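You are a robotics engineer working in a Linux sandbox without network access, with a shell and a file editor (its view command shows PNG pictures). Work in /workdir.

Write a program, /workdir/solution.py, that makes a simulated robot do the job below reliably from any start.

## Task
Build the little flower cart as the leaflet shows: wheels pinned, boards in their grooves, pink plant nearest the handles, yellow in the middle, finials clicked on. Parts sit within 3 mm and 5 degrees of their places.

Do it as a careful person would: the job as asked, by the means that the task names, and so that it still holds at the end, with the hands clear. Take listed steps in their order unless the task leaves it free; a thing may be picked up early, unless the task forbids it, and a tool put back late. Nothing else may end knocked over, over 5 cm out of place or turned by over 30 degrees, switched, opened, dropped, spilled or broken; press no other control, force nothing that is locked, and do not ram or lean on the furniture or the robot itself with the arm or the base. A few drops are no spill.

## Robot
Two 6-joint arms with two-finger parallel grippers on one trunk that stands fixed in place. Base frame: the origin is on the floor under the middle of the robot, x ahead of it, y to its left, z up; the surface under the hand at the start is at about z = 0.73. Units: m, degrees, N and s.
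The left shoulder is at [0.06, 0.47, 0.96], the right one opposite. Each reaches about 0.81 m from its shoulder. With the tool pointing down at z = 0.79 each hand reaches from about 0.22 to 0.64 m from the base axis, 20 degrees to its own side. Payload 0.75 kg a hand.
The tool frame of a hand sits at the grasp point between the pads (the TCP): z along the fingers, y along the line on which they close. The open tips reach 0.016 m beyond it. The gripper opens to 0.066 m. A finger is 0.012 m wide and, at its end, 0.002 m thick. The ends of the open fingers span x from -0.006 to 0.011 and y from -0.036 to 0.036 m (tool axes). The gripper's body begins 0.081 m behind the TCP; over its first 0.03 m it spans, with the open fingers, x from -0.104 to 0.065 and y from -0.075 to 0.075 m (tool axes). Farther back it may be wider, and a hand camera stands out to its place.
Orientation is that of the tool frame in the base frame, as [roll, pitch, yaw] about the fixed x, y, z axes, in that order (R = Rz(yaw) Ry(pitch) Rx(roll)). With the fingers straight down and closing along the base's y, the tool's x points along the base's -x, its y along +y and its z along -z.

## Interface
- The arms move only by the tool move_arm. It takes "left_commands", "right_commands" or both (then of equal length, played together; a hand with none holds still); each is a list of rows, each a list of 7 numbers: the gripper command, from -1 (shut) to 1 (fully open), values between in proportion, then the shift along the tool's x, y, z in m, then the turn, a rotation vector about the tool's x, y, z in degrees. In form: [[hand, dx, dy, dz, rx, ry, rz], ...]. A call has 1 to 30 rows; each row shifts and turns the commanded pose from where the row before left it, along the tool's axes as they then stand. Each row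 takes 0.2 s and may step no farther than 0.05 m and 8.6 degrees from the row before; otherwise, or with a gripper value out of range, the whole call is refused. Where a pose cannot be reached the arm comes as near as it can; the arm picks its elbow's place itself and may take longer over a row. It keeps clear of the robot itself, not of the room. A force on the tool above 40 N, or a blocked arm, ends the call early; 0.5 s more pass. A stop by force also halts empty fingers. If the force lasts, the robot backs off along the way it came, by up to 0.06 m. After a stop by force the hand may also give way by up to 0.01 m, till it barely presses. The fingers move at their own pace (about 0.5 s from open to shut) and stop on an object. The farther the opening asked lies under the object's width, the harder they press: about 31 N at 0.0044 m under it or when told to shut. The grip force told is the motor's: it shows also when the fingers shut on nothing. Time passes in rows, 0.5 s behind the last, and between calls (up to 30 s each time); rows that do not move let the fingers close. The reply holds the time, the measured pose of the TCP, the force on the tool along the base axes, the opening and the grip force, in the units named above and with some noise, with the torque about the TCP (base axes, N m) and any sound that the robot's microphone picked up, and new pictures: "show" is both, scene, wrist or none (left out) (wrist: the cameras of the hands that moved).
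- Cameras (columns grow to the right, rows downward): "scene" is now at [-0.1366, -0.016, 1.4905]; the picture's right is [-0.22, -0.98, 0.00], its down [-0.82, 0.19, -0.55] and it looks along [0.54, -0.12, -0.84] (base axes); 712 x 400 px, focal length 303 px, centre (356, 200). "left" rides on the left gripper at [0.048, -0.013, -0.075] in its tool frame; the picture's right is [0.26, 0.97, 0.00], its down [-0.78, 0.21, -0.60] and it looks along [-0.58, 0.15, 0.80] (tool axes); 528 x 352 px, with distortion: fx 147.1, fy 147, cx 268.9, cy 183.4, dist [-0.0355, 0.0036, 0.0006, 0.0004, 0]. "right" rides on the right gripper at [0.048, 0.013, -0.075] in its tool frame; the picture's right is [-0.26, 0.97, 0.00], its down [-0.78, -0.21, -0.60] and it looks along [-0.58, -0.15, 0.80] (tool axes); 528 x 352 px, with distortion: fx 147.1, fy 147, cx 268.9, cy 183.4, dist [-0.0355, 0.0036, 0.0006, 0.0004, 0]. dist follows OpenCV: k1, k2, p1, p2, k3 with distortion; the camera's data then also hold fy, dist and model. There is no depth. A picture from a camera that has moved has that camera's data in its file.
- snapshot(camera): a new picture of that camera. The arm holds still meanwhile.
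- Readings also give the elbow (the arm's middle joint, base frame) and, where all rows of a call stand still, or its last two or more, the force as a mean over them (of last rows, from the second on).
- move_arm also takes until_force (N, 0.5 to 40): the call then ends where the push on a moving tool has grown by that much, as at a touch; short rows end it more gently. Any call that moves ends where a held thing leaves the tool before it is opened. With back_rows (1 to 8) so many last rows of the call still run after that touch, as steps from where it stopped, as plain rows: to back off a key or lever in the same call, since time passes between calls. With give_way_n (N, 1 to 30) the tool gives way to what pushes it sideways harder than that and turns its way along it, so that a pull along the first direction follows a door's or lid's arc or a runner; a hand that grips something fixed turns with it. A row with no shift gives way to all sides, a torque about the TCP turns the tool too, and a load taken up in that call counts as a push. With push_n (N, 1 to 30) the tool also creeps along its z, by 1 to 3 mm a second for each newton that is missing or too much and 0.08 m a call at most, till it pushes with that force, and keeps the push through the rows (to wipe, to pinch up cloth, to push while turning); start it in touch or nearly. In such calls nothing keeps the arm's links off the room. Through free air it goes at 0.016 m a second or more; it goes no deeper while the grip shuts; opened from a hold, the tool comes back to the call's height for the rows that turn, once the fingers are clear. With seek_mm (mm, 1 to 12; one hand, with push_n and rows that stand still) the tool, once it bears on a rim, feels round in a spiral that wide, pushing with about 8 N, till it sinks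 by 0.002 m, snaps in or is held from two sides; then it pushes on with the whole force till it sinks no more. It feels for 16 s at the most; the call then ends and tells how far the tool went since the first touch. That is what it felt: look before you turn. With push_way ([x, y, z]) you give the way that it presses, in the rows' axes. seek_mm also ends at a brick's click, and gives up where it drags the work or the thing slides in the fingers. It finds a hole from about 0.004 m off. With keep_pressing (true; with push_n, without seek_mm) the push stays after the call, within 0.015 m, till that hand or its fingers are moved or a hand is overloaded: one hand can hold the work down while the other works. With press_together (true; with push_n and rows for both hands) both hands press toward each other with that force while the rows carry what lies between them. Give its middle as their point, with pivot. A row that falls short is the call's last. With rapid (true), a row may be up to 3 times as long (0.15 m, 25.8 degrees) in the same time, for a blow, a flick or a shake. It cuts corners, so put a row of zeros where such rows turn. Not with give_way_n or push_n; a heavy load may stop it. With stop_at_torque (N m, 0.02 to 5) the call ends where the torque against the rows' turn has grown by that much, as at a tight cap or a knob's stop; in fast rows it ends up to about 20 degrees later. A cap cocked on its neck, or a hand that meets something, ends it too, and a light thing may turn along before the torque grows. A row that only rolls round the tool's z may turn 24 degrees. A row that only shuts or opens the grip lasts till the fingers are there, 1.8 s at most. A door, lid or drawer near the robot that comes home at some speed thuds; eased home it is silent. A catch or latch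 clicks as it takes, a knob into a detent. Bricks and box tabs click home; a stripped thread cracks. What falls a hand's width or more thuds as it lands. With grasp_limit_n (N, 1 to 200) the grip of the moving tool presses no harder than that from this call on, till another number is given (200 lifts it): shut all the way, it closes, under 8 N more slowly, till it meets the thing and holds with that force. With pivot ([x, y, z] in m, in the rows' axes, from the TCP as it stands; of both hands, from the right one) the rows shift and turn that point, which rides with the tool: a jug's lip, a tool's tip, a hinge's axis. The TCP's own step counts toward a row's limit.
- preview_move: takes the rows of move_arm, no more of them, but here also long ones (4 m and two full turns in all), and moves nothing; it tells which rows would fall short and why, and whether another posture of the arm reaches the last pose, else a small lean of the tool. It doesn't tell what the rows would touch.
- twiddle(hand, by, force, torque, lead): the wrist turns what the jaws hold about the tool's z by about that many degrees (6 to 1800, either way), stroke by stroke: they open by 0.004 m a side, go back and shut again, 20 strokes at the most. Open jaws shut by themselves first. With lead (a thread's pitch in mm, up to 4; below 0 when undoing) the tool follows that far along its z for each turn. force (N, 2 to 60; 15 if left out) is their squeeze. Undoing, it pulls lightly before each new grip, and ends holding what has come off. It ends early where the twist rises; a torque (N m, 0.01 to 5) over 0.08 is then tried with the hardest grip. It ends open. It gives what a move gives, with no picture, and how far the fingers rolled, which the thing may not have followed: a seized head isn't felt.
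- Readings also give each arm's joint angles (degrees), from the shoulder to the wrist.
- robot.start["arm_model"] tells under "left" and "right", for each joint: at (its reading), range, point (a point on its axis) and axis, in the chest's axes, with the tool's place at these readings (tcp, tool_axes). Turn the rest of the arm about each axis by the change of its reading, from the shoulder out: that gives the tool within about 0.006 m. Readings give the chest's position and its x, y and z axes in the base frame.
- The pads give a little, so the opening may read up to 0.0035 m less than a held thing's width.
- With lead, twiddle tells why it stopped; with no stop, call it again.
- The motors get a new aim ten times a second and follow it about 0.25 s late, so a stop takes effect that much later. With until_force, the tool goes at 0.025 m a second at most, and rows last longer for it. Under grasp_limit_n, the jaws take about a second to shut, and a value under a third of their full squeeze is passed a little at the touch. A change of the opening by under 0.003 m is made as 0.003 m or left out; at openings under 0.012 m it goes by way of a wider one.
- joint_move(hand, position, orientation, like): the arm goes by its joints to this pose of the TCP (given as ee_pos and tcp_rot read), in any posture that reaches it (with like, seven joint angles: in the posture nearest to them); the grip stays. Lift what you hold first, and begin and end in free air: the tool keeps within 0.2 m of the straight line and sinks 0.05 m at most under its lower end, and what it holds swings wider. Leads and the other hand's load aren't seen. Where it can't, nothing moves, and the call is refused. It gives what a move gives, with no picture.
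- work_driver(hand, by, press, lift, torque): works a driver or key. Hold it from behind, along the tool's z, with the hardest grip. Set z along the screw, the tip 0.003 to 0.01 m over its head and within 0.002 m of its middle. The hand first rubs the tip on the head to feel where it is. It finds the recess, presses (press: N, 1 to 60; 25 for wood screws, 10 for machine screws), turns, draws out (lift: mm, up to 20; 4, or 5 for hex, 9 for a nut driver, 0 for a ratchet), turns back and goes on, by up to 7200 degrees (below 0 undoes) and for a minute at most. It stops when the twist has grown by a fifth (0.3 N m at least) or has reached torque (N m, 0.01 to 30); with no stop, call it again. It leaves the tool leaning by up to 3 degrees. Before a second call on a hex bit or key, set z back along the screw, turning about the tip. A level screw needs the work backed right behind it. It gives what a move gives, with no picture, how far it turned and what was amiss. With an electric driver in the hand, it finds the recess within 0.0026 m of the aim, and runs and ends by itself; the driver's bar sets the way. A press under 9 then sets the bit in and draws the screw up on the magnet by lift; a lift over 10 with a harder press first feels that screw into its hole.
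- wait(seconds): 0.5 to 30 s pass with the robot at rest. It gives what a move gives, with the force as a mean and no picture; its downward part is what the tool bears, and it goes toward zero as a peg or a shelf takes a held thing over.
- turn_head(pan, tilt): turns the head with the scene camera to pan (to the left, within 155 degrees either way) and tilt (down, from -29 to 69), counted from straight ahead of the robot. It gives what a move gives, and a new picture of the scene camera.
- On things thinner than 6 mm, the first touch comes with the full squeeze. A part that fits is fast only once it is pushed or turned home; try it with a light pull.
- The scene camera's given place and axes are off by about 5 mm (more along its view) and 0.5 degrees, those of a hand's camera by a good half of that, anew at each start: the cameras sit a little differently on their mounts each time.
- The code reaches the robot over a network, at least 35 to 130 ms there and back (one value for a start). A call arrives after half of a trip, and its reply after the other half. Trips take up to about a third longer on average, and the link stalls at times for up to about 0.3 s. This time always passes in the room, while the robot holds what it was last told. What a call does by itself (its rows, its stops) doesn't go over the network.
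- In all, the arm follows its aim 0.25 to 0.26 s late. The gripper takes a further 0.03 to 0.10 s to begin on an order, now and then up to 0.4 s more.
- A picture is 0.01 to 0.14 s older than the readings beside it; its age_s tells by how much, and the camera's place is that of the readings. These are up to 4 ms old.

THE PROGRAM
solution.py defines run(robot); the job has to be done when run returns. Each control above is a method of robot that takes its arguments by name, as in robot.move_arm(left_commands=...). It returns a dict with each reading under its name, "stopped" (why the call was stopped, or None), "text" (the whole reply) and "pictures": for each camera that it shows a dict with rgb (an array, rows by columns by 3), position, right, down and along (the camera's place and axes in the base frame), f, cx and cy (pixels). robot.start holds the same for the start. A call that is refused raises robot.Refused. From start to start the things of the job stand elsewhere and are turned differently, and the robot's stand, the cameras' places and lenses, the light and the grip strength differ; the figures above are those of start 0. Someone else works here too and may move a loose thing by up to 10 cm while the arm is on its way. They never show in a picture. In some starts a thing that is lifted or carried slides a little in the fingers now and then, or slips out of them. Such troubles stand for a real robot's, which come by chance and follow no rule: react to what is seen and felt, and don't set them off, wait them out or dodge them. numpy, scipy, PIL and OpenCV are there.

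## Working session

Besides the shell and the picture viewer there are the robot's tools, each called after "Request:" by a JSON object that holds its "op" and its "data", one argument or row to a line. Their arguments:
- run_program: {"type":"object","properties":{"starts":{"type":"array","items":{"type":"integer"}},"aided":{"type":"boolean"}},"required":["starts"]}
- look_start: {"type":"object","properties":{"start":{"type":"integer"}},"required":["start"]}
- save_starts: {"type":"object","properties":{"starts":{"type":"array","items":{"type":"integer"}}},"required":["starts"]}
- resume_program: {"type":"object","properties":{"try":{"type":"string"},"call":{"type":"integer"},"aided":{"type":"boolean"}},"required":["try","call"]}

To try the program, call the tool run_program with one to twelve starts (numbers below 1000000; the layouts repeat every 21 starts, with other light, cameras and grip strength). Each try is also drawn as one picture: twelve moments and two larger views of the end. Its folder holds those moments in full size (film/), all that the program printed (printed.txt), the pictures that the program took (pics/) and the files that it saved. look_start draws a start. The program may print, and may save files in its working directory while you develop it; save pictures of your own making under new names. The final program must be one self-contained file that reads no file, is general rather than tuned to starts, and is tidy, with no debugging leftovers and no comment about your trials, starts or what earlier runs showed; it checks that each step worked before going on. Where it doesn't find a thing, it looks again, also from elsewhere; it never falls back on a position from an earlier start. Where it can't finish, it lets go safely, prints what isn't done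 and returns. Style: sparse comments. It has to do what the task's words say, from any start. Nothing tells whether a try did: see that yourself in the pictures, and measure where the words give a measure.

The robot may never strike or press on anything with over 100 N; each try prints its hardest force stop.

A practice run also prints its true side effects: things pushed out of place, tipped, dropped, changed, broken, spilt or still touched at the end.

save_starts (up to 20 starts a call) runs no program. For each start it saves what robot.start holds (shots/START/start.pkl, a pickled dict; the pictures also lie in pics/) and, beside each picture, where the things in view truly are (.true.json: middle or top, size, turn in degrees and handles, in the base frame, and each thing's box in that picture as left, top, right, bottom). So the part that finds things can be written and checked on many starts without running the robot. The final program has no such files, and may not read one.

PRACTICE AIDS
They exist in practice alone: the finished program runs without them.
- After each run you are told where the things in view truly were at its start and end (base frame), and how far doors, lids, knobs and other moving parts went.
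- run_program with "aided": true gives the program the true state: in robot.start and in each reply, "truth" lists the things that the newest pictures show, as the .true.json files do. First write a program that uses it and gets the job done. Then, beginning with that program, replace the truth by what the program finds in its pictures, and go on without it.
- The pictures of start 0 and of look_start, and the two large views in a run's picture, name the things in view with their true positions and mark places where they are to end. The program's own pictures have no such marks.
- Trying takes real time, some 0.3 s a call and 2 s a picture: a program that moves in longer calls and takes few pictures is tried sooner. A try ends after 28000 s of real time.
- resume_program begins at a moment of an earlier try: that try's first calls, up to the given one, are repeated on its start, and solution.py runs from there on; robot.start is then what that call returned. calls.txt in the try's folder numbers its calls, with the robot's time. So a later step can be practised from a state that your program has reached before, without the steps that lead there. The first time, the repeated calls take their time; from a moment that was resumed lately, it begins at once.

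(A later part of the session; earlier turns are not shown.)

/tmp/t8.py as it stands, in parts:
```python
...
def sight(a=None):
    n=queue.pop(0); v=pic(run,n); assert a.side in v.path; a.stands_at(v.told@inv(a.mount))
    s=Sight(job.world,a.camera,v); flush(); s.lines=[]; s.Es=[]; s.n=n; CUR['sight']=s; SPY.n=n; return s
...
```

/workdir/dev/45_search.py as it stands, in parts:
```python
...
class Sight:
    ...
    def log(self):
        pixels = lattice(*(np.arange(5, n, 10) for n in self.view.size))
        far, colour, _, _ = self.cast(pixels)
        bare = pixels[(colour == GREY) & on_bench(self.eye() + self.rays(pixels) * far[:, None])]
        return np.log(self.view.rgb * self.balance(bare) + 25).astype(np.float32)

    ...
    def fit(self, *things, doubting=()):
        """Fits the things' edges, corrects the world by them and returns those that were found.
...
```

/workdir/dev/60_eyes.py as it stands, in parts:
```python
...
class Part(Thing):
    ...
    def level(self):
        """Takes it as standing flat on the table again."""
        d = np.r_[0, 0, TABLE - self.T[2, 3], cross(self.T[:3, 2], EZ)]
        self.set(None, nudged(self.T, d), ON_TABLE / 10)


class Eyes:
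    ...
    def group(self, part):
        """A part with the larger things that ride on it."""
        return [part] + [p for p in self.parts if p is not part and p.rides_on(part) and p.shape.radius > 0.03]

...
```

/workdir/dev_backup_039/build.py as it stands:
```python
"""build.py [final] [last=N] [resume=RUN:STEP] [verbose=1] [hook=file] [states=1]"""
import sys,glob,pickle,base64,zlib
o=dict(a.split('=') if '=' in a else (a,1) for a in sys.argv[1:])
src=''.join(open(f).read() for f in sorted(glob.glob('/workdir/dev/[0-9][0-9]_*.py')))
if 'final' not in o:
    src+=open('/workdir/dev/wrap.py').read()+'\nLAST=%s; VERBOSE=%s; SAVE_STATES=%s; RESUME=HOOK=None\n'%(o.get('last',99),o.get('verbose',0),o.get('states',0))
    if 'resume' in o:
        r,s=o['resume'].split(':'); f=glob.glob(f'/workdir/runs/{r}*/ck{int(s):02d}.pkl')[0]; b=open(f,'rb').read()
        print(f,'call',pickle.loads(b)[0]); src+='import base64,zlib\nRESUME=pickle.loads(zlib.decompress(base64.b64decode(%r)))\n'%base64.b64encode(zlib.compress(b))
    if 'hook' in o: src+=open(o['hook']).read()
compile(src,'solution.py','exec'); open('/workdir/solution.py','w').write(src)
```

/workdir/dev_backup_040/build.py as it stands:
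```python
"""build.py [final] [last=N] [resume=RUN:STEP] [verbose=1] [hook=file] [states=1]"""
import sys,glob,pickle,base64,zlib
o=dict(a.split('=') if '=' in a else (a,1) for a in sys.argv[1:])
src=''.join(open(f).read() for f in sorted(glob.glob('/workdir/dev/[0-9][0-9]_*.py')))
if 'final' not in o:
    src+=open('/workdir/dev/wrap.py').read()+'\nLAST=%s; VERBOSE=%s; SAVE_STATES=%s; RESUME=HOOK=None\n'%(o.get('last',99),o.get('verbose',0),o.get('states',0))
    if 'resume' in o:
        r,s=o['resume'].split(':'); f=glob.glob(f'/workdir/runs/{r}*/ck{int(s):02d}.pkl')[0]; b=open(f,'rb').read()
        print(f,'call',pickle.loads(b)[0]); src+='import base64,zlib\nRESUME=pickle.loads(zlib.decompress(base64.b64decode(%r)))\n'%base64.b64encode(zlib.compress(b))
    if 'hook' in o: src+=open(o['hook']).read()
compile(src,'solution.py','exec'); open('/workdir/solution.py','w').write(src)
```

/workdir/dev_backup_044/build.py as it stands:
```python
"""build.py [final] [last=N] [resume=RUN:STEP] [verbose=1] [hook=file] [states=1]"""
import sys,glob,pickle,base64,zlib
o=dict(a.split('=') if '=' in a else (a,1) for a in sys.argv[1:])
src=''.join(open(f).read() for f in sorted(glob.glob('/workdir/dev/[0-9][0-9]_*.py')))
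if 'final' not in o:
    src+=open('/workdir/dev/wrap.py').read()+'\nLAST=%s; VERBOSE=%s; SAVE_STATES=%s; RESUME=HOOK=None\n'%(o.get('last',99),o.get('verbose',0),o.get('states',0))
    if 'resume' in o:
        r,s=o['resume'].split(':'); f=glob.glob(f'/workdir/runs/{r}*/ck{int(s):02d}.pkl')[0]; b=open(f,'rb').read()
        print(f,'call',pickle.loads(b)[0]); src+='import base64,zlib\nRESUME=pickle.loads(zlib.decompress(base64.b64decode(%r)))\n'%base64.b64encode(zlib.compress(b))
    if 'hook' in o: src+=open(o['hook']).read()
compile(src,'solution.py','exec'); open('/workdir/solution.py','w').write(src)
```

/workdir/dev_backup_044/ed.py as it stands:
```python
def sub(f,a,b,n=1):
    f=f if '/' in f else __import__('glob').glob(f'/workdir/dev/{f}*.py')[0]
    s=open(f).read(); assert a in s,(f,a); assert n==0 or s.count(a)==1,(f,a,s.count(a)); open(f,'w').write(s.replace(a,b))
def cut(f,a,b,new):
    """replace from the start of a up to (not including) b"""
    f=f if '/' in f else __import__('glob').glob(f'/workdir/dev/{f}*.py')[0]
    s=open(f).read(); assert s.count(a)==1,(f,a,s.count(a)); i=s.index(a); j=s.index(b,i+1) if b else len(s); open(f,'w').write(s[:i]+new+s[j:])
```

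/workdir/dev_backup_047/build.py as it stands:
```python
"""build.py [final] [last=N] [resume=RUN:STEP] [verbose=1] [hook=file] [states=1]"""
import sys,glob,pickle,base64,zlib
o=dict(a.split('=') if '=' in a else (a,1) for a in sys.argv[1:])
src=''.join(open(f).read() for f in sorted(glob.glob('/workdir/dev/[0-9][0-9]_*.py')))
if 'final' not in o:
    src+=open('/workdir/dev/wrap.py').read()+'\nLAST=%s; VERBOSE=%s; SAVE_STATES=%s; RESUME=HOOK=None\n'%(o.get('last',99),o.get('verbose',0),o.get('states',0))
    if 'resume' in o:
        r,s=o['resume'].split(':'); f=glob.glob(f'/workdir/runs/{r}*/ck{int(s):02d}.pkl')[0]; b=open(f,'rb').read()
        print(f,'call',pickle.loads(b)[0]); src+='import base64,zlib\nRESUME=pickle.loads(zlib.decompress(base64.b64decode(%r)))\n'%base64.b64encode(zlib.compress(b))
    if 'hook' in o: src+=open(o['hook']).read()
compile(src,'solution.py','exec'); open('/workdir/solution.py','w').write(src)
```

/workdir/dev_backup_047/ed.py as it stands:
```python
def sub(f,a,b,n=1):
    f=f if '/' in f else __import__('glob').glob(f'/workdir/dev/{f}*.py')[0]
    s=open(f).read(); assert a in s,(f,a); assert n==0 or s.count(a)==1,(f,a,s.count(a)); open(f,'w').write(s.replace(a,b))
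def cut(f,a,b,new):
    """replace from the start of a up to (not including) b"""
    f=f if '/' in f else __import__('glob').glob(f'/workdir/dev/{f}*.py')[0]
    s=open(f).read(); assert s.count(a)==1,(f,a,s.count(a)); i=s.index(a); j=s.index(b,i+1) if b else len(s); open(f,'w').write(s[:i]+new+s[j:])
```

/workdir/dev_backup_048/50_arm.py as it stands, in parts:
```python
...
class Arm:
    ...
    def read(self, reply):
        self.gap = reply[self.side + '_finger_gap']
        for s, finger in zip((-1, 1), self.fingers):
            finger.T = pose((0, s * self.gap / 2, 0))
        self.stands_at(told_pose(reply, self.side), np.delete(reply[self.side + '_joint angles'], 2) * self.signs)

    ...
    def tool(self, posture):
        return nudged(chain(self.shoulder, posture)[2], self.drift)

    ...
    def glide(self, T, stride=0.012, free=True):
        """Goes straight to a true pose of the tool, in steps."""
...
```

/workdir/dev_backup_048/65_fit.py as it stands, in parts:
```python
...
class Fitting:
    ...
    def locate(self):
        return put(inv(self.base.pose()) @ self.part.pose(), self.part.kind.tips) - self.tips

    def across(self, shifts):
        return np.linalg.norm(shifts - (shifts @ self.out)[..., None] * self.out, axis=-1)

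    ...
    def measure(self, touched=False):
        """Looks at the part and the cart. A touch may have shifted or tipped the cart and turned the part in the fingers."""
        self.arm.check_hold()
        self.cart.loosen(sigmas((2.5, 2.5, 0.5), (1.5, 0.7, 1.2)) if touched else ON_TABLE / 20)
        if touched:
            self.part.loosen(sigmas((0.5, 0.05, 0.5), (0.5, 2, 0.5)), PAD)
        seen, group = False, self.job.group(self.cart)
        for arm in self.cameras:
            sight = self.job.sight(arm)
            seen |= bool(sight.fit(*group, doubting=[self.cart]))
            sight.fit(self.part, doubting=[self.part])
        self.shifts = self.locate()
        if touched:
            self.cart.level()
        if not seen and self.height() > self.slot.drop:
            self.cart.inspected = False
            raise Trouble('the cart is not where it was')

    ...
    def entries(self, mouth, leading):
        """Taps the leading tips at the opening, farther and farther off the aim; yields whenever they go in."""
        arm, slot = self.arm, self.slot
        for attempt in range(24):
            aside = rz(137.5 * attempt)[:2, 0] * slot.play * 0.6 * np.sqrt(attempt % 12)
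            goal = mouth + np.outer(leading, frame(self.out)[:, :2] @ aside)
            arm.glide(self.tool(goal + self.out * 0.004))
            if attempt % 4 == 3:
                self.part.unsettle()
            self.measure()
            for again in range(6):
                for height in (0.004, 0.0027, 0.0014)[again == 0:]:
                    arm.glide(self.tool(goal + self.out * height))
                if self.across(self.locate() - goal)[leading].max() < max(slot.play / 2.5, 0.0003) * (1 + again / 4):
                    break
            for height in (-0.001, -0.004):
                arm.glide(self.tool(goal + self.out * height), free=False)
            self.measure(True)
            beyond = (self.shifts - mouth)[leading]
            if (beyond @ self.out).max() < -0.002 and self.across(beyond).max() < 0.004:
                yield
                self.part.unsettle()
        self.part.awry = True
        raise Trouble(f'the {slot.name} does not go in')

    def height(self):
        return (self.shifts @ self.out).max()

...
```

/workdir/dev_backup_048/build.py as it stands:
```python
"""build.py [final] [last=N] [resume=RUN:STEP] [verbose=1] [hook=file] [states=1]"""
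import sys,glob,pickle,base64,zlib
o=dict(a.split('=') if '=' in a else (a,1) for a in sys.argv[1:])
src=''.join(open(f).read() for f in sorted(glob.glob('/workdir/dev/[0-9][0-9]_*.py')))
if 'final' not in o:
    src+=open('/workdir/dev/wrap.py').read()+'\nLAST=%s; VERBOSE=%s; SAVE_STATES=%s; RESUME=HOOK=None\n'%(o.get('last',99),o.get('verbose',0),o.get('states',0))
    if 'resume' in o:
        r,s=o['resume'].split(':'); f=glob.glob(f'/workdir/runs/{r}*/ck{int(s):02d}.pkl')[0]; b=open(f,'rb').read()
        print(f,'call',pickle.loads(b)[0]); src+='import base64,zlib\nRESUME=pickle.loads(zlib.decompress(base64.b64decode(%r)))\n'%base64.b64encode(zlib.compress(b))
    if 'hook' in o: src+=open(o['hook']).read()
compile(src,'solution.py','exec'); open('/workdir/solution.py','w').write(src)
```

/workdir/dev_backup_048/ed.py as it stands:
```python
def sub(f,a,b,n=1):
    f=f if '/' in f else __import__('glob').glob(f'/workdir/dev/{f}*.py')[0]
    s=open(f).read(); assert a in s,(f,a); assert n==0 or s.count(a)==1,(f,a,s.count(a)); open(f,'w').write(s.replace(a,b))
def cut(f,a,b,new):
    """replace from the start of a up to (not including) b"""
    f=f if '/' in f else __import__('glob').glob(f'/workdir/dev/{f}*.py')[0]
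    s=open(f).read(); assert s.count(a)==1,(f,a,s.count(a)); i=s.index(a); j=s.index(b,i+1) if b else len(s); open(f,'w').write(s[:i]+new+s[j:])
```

View /workdir/pics/a.png

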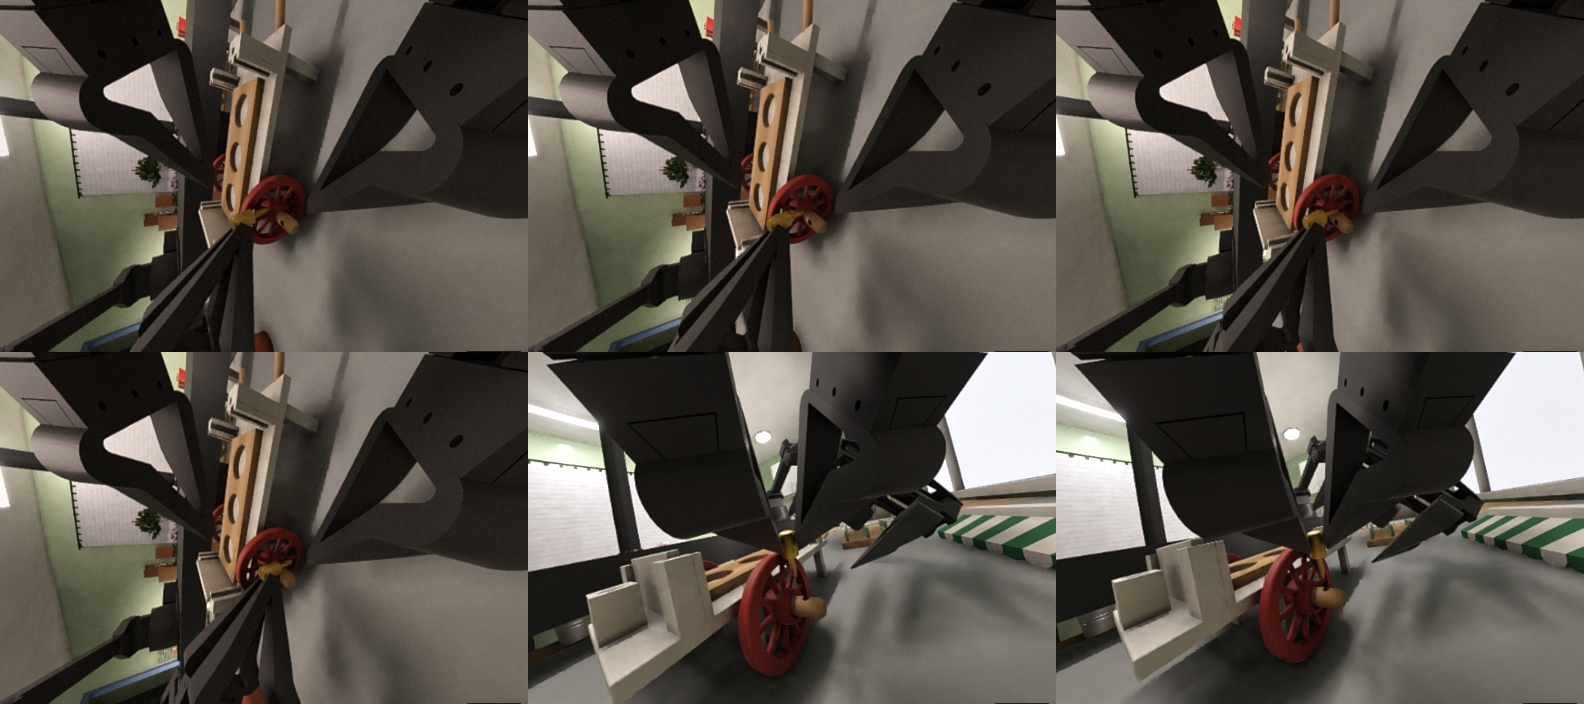

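```bash
cd /workdir && cp -r dev dev_backup_049 && python - <<'E'
exec(open('dev/ed.py').read())
sub('65',"""            sight.fit(self.part, doubting=[self.part])
        self.shifts = self.locate()
        if touched:
            self.cart.level()""","""            for boldness in (1, 8):
                if sight.fit(self.part, doubting=[self.part] * boldness) or self.part not in sight.amiss:
                    break
        self.shifts = self.locate()
        if touched:
            self.cart.level()""")
E
cat dev/t50.py | head -40; cd /tmp/scr && (timeout 200 python /tmp/t8.py "('048_start125','049_start125',3,(660,665,667,670,672,697,699,706,708,712,714,718,720))" | cut -c1-220)
```

```text
exec(open('/workdir/dev/off.py').read())
def pic(run,n): return load(glob.glob(f'/workdir/runs/{run}/pics/{n:03d}_*.png')[0])
def see(job,run,n,*parts):
    global picture
    keep=picture; picture=lambda r,k: pic(r,k)
    try: return look_at(job,run,n,*parts)
    finally: picture=keep
  @660 right: f0.89 {no 0.64>0.68} boardR 0.89/46~1.2 canopy 0.97/143~1.5 chassi 0.80/283~3.5 !wheel 0.16/201~4.0 !wheel 0.06/7~3.4 side 0.64/9~1.1 side 0.84/12~1.2 tail 0.94/8~1.2 ;
[(1, np.float64(2.0)), (2, np.float64(4.6)), (0, np.float64(6.9)), (3, np.float64(9.2))]
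  @660 right: f0.88 {no 0.64>0.68} boardR 0.92/46~0.1 canopy 0.98/143~0.0 chassi 0.82/281~0.1 !wheel 0.14/201~0.1 !wheel 0.17/8~0.1 side 0.64/9~0.2 side 0.79/12~0.1 tail 0.93/8~0.1 ;
  @660 right: {no 0.66>0.70} boardR 0.92/46~0.1 canopy 0.98/143~0.0 chassi 0.87/260~0.1 !wheel 0.13/191~0.1 !wheel 0.04/8~0.1 side 0.64/9~0.1 side 0.80/12~0.1 tail 0.93/8~0.1 ; {no 0.62>0.61} linch 0.62/28~1.0 ;
  @665 right: {no 0.49>0.49} chassi 0.87/262~0.2 !wheel 0.10/188~0.2 !wheel 0.02/7~0.2 ; {no 0.63>0.62} linch 0.63/29~0.2 ;
  @667 left: chassi 0.78/451~1.6 !wheel 0.30/142~1.1 wheel 0.77/15~1.8 ; {no 0.07>0.31} !linch 0.07/20~0.1 ; {no 0.07>0.75} !linch 0.07/20~0.1 ;
#667 0s measure [[-0.5,-4.6,9.1]] doubt 2.20
   in hand [-1.1  0.3  0.2 -0.2 -0.7  0.6] cart [352.2 1.6 730.0 | 0.0 -0.0 -89.4]
  @670 right: {no 0.50>0.50} chassi 0.83/253~0.3 !wheel 0.13/177~0.2 !wheel 0.02/7~0.3 ; {no 0.38>0.46} !linch 0.38/27~0.1 ;
  @672 left: chassi 0.79/468~0.2 !wheel 0.30/141~0.2 wheel 0.52/15~0.2 ; {no 0.00>0.10} !linch 0.00/21~0.1 ; {no 0.00>0.76} !linch 0.00/21~0.1 ;
#672 0s measure [[0.,0.1,3.7]] doubt 2.20
   in hand [-1.1  0.3  0.2 -0.2 -0.7  0.6] cart [352.2 1.5 730.0 | 0.0 -0.0 -89.4]
  @697 right: {no 0.46>0.46} chassi 0.84/197~0.4 !wheel 0.09/155~0.3 !wheel 0.29/11~0.3 ; {no 0.58>0.58} linch 0.58/26~0.1 ;
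  @699 left: chassi 0.77/470~0.3 !wheel 0.30/135~0.2 wheel 0.55/12~0.3 ; {no 0.12>0.11} !linch 0.12/19~0.1 ; {BOLD 0.12>0.58} linch 0.58/26~7.0 ;
#699 0s touch [[-6.6,-7.2,-5.4]] 
   in hand [-5.4  0.2  5.7 -0.3 -9.3  0.5] cart [352.1 1.8 730.0 | -0.0 0.0 -89.4]
  @706 right: {no 0.43>0.43} chassi 0.79/140~0.6 !wheel 0.17/176~1.1 wheel 0.53/23~0.3 ; {no 0.13>0.21} !linch 0.13/11~0.1 ;
  @708 left: chassi 0.77/474~0.2 !wheel 0.33/119~0.2 wheel 0.59/12~0.2 ; {no 0.57>0.56} linch 0.57/25~0.1 ;
#708 0s touch [[-9.9,-6.3,-15.1]] 
   in hand [-5.3  0.2  5.7 -0.2 -9.4  0.5] cart [352.2 1.3 730.0 | 0.0 -0.0 -89.9]
  @712 right: {no 0.43>0.42} chassi 0.80/144~0.3 !wheel 0.13/168~0.3 wheel 0.59/23~0.4 ; {no 0.14>0.23} !linch 0.14/12~0.0 ;
  @714 left: chassi 0.77/473~0.3 !wheel 0.32/118~0.2 wheel 0.55/11~0.3 ; {no 0.39>0.72} !linch 0.39/20~0.3 ;
#714 0s touch [[-8.9,-5.1,-15.8]] 
   in hand [-5.3  0.2  5.8 -0.2 -9.4  0.5] cart [352.2 1.3 730.0 | 0.0 -0.0 -90.0]
  @718 right: {no 0.42>0.42} chassi 0.77/141~0.4 !wheel 0.13/164~0.9 wheel 0.59/23~0.3 ; {no 0.04>0.45} !linch 0.04/11~0.0 ;
  @720 left: chassi 0.78/473~0.3 !wheel 0.31/117~0.2 wheel 0.55/11~0.3 ; {no 0.42>0.56} linch 0.42/20~0.2 ;
#720 0s touch [[-8.9,-5.1,-16.7]] 
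   in hand [-5.2  0.2  5.8 -0.3 -9.5  0.5] cart [352.4 0.9 730.0 | 0.0 -0.0 -90.4]
```

```bash
cd /workdir && for b in 3 5; do sed -i "s/for boldness in (1, [0-9]*)/for boldness in (1, $b)/" dev/65_fit.py; echo "== $b"; (cd /tmp/scr; timeout 200 python /tmp/t8.py "('048_start125','049_start125',3,(660,665,667,670,672,697,699))" | tail -12 | sed 's/.*wheel [^;]*;//' | cut -c1-220); done; (cd /tmp/scr; python /tmp/t8.py "('048_start124','049_start124',2,(545,551,553,556,558,583,585,591,593))" | sed 's/.*wheel [^;]*;//' | cut -c1-220)
```

```text
== 3
 {no 0.63>0.62} linch 0.63/29~0.2 ;
 {no 0.07>0.31} !linch 0.07/20~0.1 ; {BOLD 0.07>0.68} linch 0.68/21~6.7 ;
#667 0s measure [[-8.2,-11.,8.8]] doubt 1.36
   in hand [ -4.3   0.2   6.   -0.2 -11.2   0.4] cart [352.2 1.6 730.0 | 0.0 -0.0 -89.4]
 {no 0.44>0.45} linch 0.44/24~0.1 ;
 {no 0.56>0.63} linch 0.56/21~0.1 ;
#672 0s measure [[-7.8,-6.3,3.4]] doubt 0.88
   in hand [ -4.3   0.2   5.9  -0.1 -11.1   0.3] cart [352.2 1.5 730.0 | 0.0 -0.0 -89.4]
 {no 0.28>0.48} !linch 0.28/22~0.0 ;
 {no 0.28>0.60} !linch 0.28/21~0.1 ;
#699 0s touch [[-6.8,-7.1,-6.4]] 
   in hand [ -4.3   0.2   5.9  -0.1 -11.2   0.3] cart [352.1 1.8 730.0 | 0.0 0.0 -89.4]
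== 5
 {no 0.63>0.62} linch 0.63/29~0.2 ;
 {no 0.07>0.31} !linch 0.07/20~0.1 ; {BOLD 0.07>0.69} linch 0.69/22~6.7 ;
#667 0s measure [[-8.3,-11.1,8.8]] doubt 1.52
   in hand [ -4.2   0.2   6.   -0.2 -11.3   0.5] cart [352.2 1.6 730.0 | 0.0 -0.0 -89.4]
 {no 0.44>0.48} linch 0.44/24~0.1 ;
 {no 0.56>0.57} linch 0.56/21~0.0 ;
#672 0s measure [[-7.8,-6.3,3.4]] doubt 0.91
   in hand [ -4.3   0.2   5.9  -0.1 -11.2   0.3] cart [352.2 1.5 730.0 | 0.0 -0.0 -89.4]
 {no 0.33>0.48} !linch 0.33/22~0.1 ;
 {no 0.28>0.60} !linch 0.28/21~0.1 ;
#699 0s touch [[-6.8,-7.1,-6.4]] 
   in hand [ -4.3   0.2   5.9  -0.1 -11.2   0.3] cart [352.1 1.8 730.0 | 0.0 0.0 -89.4]

[(8, np.float64(1.4)), (7, np.float64(5.0)), (9, np.float64(5.8)), (6, np.float64(10.2))]

 {BOLD 0.65>0.90} linch 0.90/27~1.6 ;
 linch 0.82/27~0.3 ;
 linch 0.76/16~0.1 ;
#553 0s measure [[2.4,-3.7,8.1]] doubt 1.01
   in hand [ 0.7 -0.   1.6  0.5 -3.2  0. ] cart [351.3 -0.1 730.0 | 0.0 0.0 -90.2]
 linch 0.72/27~0.1 ;
 {no 0.50>0.82} linch 0.50/15~0.1 ;
#558 0s measure [[-0.2,-0.9,2.9]] doubt 0.91
   in hand [ 0.7 -0.   1.6  0.5 -3.2  0. ] cart [351.3 -0.2 730.0 | 0.0 0.0 -90.2]
 {no 0.63>0.63} linch 0.63/26~0.1 ;
 {no 0.52>0.71} linch 0.52/13~0.1 ;
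#585 0s touch [[-0.9,-0.3,-1.]] 
   in hand [ 0.7 -0.   1.6  0.6 -3.2  0. ] cart [351.2 -0.2 730.0 | 0.0 0.0 -90.2]
 {no 0.48>0.54} linch 0.48/22~0.0 ;
 !linch 0.00/1~0.0 ;
#593 0s touch [[-8.4,1.3,-16.8]] 
   in hand [ 0.7 -0.   1.7  0.5 -3.3  0. ] cart [347.6 -2.4 730.0 | 0.0 0.0 -86.7]
```

```bash
cd /workdir && python - <<'E'
exec(open('dev/ed.py').read())
sub('65',"""            for boldness in (1, 5):
                if sight.fit(self.part, doubting=[self.part] * boldness) or self.part not in sight.amiss:
                    break
""","""            if not sight.fit(self.part, doubting=[self.part]) and self.part in sight.amiss:
                sight.fit(self.part, doubting=[self.part] * 4)
""")
sub('65',"""            self.measure(True)
            heights.append(self.height())
        return True
""","""            self.measure(True)
            heights.append(self.height())
            if self.across(self.shifts).max() > 0.0045:  # gone down beside the opening
                self.arm.glide(self.tool(self.shifts + self.out * (self.slot.depth + 0.004 - heights[-1])), 0.005, False)
                return False
        return True
""")
E
grep -h "touch" runs/047_start1*/printed.txt | head -20; cat dev/wrap.py | sed -n 1,200p | grep -n "touch" ; python - <<'E'
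import re,glob,numpy as np
for f in sorted(glob.glob('/workdir/runs/04[4-7]_start*/printed.txt')):
    for l in open(f):
        m=re.search(r'touch (\[\[.*\]\])',l)
        if m:
            a=np.array(eval(m.group(1)))
            lat=np.linalg.norm(a[:,:2],axis=1).max()
            if lat>3.5: print(f.split('/')[-2],l.strip()[:100])
E
```

```text
94:traced(Fitting, 'measure', lambda r, s, t=False: (flush(), note('touch' if t else 'measure', mm(s.shifts - s.out * s.slot.depth), 'doubt %.2f' % (s.doubt() * 1000) if not t else '')))
```

```bash
cd /workdir && grep -l "touch \[\[" runs/*/printed.txt | wc -l; grep -l "touch \[\[" runs/*/printed.txt | tail -40 | tr '\n' ' '; f=$(grep -l "touch \[\[" runs/*/printed.txt | tail -3 | head -1); grep -E "touch|Fitting|release|run " $f | head -70 | cut -c1-160
```

```text
0
```

```bash
cd /workdir && ls runs/049_start124 | head -20; cat dev/wrap.py | sed -n 1,40p; grep -l "touch" runs/*/*.txt runs/*/*.log 2>/dev/null | wc -l
```

```text
calls.txt
ck00.pkl
ck01.pkl
ck02.pkl
ck03.pkl
ck04.pkl
ck05.pkl
ck06.pkl
film
film.png
log.txt
o0009.jpg
o0014.jpg
o0018.jpg
o0022.jpg
o0029.jpg
o0033.jpg
o0037.jpg
o0041.jpg
o0046.jpg

# ======================================================================== development only
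import pickle, time, os, sys, traceback, glob
from PIL import Image
import warnings; warnings.simplefilter('ignore')
class Spy:
    Refused = Exception
    def __init__(s, robot, n=0): s.robot, s.n, s.start, s.t, s.Refused, s.truth = robot, n, robot.start, 0, robot.Refused, {}
    def __getattr__(s, name):
        if name.startswith('__'): raise AttributeError(name)
        def call(**k):
            r = getattr(s.robot, name)(**k); s.n += 1; s.t = r.get('time', s.t)
            if name == 'snapshot' and r.get('truth'): spot(r['truth'])
            if r.get('stopped'): note('STOP', r['stopped'])
            snd = [l for l in r.get('text', '').split('\n') if 'sound' in l.lower() or 'heard' in l.lower() or 'microphone' in l.lower()]
            if snd: note('SOUND', snd)
            return r
        return call
    def __getstate__(s): return {'n': s.n}
TRUTH = []; KNOWN = {}; JOB = [None]
def spot(truth):
    TRUTH.append((SPY.n, truth))
    for t in truth:
        if 'centre' not in t: continue
        c = np.array(t['centre']); old = KNOWN.setdefault(t['name'], [])
        if any(np.linalg.norm(c - o) < 0.006 for o in old): continue
        held = JOB[0] and any(a.load and np.linalg.norm(a.load.middle() - c) < 0.03 for a in JOB[0].arms)
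        placed = JOB[0] and any(p.found() and np.linalg.norm(p.middle() - c) < 0.015 for p in JOB[0].parts + JOB[0].racks)
        if old and not held and not placed: note('TRUTH', t['name'], mm(c), t.get('yaw'))
        old.append(c)
SPY = None; T0 = time.process_time()
def note(*a): print('#%d %.0fs' % (SPY.n, SPY.t), *a, file=LOGF, flush=True)
def show(T): return '[%.1f %.1f %.1f | %.1f %.1f %.1f]' % (*T[:3, 3] * 1000, *Rotation.from_matrix(T[:3, :3]).as_euler('xyz', degrees=True))
def mm(v): return np.array2string(np.asarray(v) * 1000, precision=1, suppress_small=True, separator=',').replace(' ', '').replace('\n', '')
def traced(cls, name, after):
    f = getattr(cls, name)
    @functools.wraps(f)
    def g(self, *a, **k):
        r = f(self, *a, **k); after(r, self, *a, **k); return r
    setattr(cls, name, g)
115
```

```bash
cd /workdir && f=$(grep -l "touch" runs/*/log.txt | tail -5 | head -1); echo $f; grep -vE "^  @" $f | sed -n 20,90p | cut -c1-160
```

```text
runs/047_start120/log.txt
#66 183s STEP 1 cpu 40
#70 197s TAKE pink plant left cost 0.4 g2 skew 0 [336.7 12.5 730.0 | -0.0 0.0 1.8] tilt 15 15
#84 218s gap 44.4
#115 247s TAKE purple plant right cost 0.5 g2 skew 0 [323.2 -91.4 730.0 | 0.0 0.0 -0.8] tilt 15 15
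#131 274s gap 44.6
#164 318s find finial [368.4 122.2 738.6 | 0.0 81.0 66.2]
#164 318s TAKE finial left cost 0.1 g19 skew 0 [368.4 122.2 738.6 | 0.0 81.0 66.2] tilt 1 1
#181 334s gap 16.8
#211 360s TAKE chassis right cost 0.7 g16 skew 0 [507.5 -6.2 730.0 | 0.0 0.0 -90.5] tilt 15 15
#228 392s gap 18.0
#259 417s STEP 2 cpu 55
#260 417s TAKE wheel right cost 0.2 g0 skew 0 [507.3 -201.7 781.8 | 90.0 -0.0 -83.6] tilt 0 10
#273 434s gap 7.2
#287 458s watch 2 185
#291 460s measure [[-0.8,9.5,-1.5],[-0.9,9.5,-1.6]] doubt 0.81
#297 464s measure [[0.3,4.2,0.5],[0.3,4.2,0.4]] doubt 0.68
#311 475s touch [[0.,-3.5,-0.1],[-0.,-3.5,-0.1]] 
#320 482s touch [[0.1,-24.7,0.5],[0.,-24.7,0.4]] 
#328 488s touch [[0.3,-41.,-0.1],[0.3,-41.,-0.1]] 
#343 509s RELEASED wheel [[0.3,-0.2,-0.1],[0.3,-0.2,-0.1]] [40.0 62.1 38.8 | 92.1 -80.0 -2.5]
#343 509s STEP 3 cpu 63
#344 509s TAKE wheel right cost 0.1 g0 skew 0 [566.9 -195.3 781.9 | 90.4 -0.0 -83.7] tilt 0 0
#357 523s gap 7.2
#370 549s watch 2 274
#374 552s measure [[-1.8,-7.1,-1.],[-2.,-7.1,-1.1]] doubt 0.97
#379 555s measure [[-0.5,-4.7,-0.3],[-0.5,-4.7,-0.3]] doubt 0.80
#390 564s touch [[-0.4,3.8,-0.3],[-0.4,3.8,-0.4]] 
#399 570s touch [[-0.4,25.1,0.3],[-0.3,25.1,0.4]] 
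#407 577s touch [[-0.2,41.4,-0.4],[-0.2,41.4,-0.4]] 
#420 595s RELEASED wheel [[-0.2,0.6,-0.4],[-0.2,0.6,-0.4]] [40.0 -61.6 38.9 | 179.9 -89.8 -90.1]
#420 595s STEP 4 cpu 72
#421 595s TAKE linch pin right cost 0.5 g6 skew 0 [513.9 -261.6 757.0 | 0.0 0.0 -83.6] tilt 16 16
#434 612s gap 10.6
#447 637s watch 2 184
#451 640s measure [[-2.,1.8,10.9]] doubt 1.17
#457 644s measure [[0.4,-1.,2.5]] doubt 1.03
#479 661s touch [[0.7,0.5,-4.5]] 
#488 668s touch [[-0.,-0.5,-19.]] 
#502 689s RELEASED linch pin [[-0.,-0.5,-0.]] [40.0 -80.5 45.1 | -0.1 0.3 100.0]
#502 689s STEP 5 cpu 81
#503 689s TAKE linch pin right cost 6.7 g33 skew 0 [636.6 -156.2 735.7 | 178.9 90.0 -44.3] tilt 30 0
#517 736s gap 33.8
#542 764s TAKE linch pin right cost 4.8 g1 skew 0 [378.2 -298.0 735.7 | -139.9 -90.0 0.0] tilt 34 56
#556 782s gap 10.6
#567 807s watch 2 122
#571 810s measure [[-1.8,1.8,10.8]] doubt 0.90
#577 814s measure [[-0.,-0.1,4.3]] doubt 0.77
#600 833s touch [[0.5,-1.1,-6.1]] 
#610 841s touch [[-0.6,-0.3,-17.9]] 
#624 863s RELEASED linch pin [[-0.6,-0.3,1.1]] [39.9 80.8 45.0 | -0.0 0.2 -140.0]
#624 863s STEP 6 cpu 149
#625 863s TAKE tail board left cost 0.7 g0 skew 0 [542.5 320.7 755.2 | -0.5 -0.3 -83.9] tilt 1 0
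#644 896s gap 4.8
#658 921s watch 2 191
#662 923s measure [[-0.7,-0.2,10.1],[-0.8,-0.2,9.3]] doubt 0.67
#669 929s measure [[-0.5,2.,3.5],[-0.5,1.5,11.8]] doubt 0.61
#684 941s touch [[-0.4,0.4,-5.3],[-0.4,-0.,3.]] 
#690 946s measure [[-0.4,-0.2,-3.4],[-0.4,-0.6,4.5]] doubt 0.61
#705 958s touch [[-0.3,0.5,-12.3],[0.,0.1,-4.2]] 
#714 964s touch [[0.1,-0.1,-26.2],[0.4,-0.1,-26.3]] 
#722 971s touch [[0.6,0.9,-33.8],[0.2,0.9,-33.3]] 
#735 991s RELEASED tail board [[0.6,0.9,0.2],[0.2,0.9,0.7]] [-90.1 0.1 75.2 | -0.1 -0.1 90.0]
#735 991s STEP 7 cpu 162
#736 991s TAKE side board left cost 0.1 g0 skew 0 [443.5 309.3 755.3 | -0.7 0.1 -83.6] tilt 1 0
#751 1008s gap 4.8
#763 1034s watch 2 214
#767 1037s measure [[-1.2,-0.6,9.4],[-1.2,-0.1,9.1]] doubt 0.80
#773 1042s measure [[1.1,0.2,5.2],[0.9,0.7,13.7]] doubt 0.68
#785 1051s touch [[2.2,0.5,-4.4],[2.,1.,4.]] 
#791 1056s measure [[-0.3,-0.5,-3.5],[-0.4,-0.4,4.5]] doubt 0.66
#820 1079s touch [[-0.6,-0.3,-13.8],[-0.8,-0.1,-5.2]] 
```

```bash
cd /workdir && python - <<'E'
import re,glob,numpy as np,collections
stat=collections.defaultdict(list)
for f in sorted(glob.glob('/workdir/runs/0[3-4]*_start*/log.txt')):
    L=[l for l in open(f) if not l.startswith('  @')]
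    name=None; prev=None
    for i,l in enumerate(L):
        m=re.search(r'TAKE (.*?) (left|right)',l)
        if m: name=m.group(1)
        m=re.search(r's touch (\[\[.*\]\])',l)
        if m:
            a=np.array(eval(m.group(1)))
            lat=np.linalg.norm(a[:,[0,2]] if name=='wheel' else a[:,:2],axis=1).max()
            if i and ' touch ' in L[i-1]:
                stat[name].append(lat)
                if lat>3.2: print(f.split('/')[-2],name,l.strip()[:80],'->',L[i+1].strip()[:70] if i+1<len(L) else '')
for k,v in stat.items(): print(k,len(v),np.round(np.percentile(v,[50,95,99,100]),1))
E
```

```text
032_start3 purple plant #1655 2022s touch [[-2.,2.5,-2.6]] -> #1662 2028s touch [[-0.4,1.3,-3.]]
wheel 438 [0.5 1.  1.4 1.8]
linch pin 210 [0.6 1.1 1.3 1.7]
tail board 179 [0.6 1.1 1.2 1.3]
side board 367 [0.5 1.1 1.3 1.6]
pink plant 81 [0.8 1.5 1.9 2.4]
yellow plant 86 [0.5 1.4 1.6 1.8]
purple plant 90 [0.9 1.7 3.  3.2]
pole 164 [0.4 0.9 1.  1.1]
canopy 78 [0.7 1.5 1.9 1.9]
finial 230 [0.5 0.8 0.9 1.1]
```

```bash
cd /workdir && python dev/build.py final && awk 'length>130' solution.py | wc -l && python -c "import solution" && cp solution.py solution_run050.py && cp -r dev dev_backup_050 && diff solution_run048.py solution.py; wc solution.py
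```

```text
0
914c914
<         """The shares of a ring round a small thing that are hidden, and that show more of its colour."""
---
>         """The shares of a ring round a small thing that are hidden, that show more of its colour, and that lie in deep shade."""
921c921,922
<         return hidden.mean(), (alike & ~hidden).mean()
---
>         dark = (seen - shade(colour, normal)).mean(1) < -0.5
>         return hidden.mean(), (alike & ~hidden).mean(), (dark & ~hidden).mean()
1823,1825c1824,1827
<             hidden, alike = sight.around(part) if small else (0, 0)
<             least = (0.25 if fits else 0.7 if small else np.inf) if close else (0.14 if fits else 0.25)
<             if alike < 0.35 and sight.presence(part) + quality > max(least, alike >= 0.1):
---
>             hidden, alike, dark = sight.around(part) if small else (0, 0, 0)
>             least = (0.25 if fits else 0.7 if dark > 0.5 else np.inf) if close else (0.14 if fits else 0.25)
>             distinct = alike < 0.1 or alike < 0.25 and close and fits and quality > 0.45
>             if distinct and sight.presence(part) + quality > least:
2091c2093,2094
<             sight.fit(self.part, doubting=[self.part])
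---
>             if not sight.fit(self.part, doubting=[self.part]) and self.part in sight.amiss:
>                 sight.fit(self.part, doubting=[self.part] * 4)
2144a2148,2150
>             if self.across(self.shifts).max() > 0.0045:  # gone down beside the opening
>                 self.arm.glide(self.tool(self.shifts + self.out * (self.slot.depth + 0.004 - heights[-1])), 0.005, False)
>                 return False
  2696  16866 134537 solution.py
```

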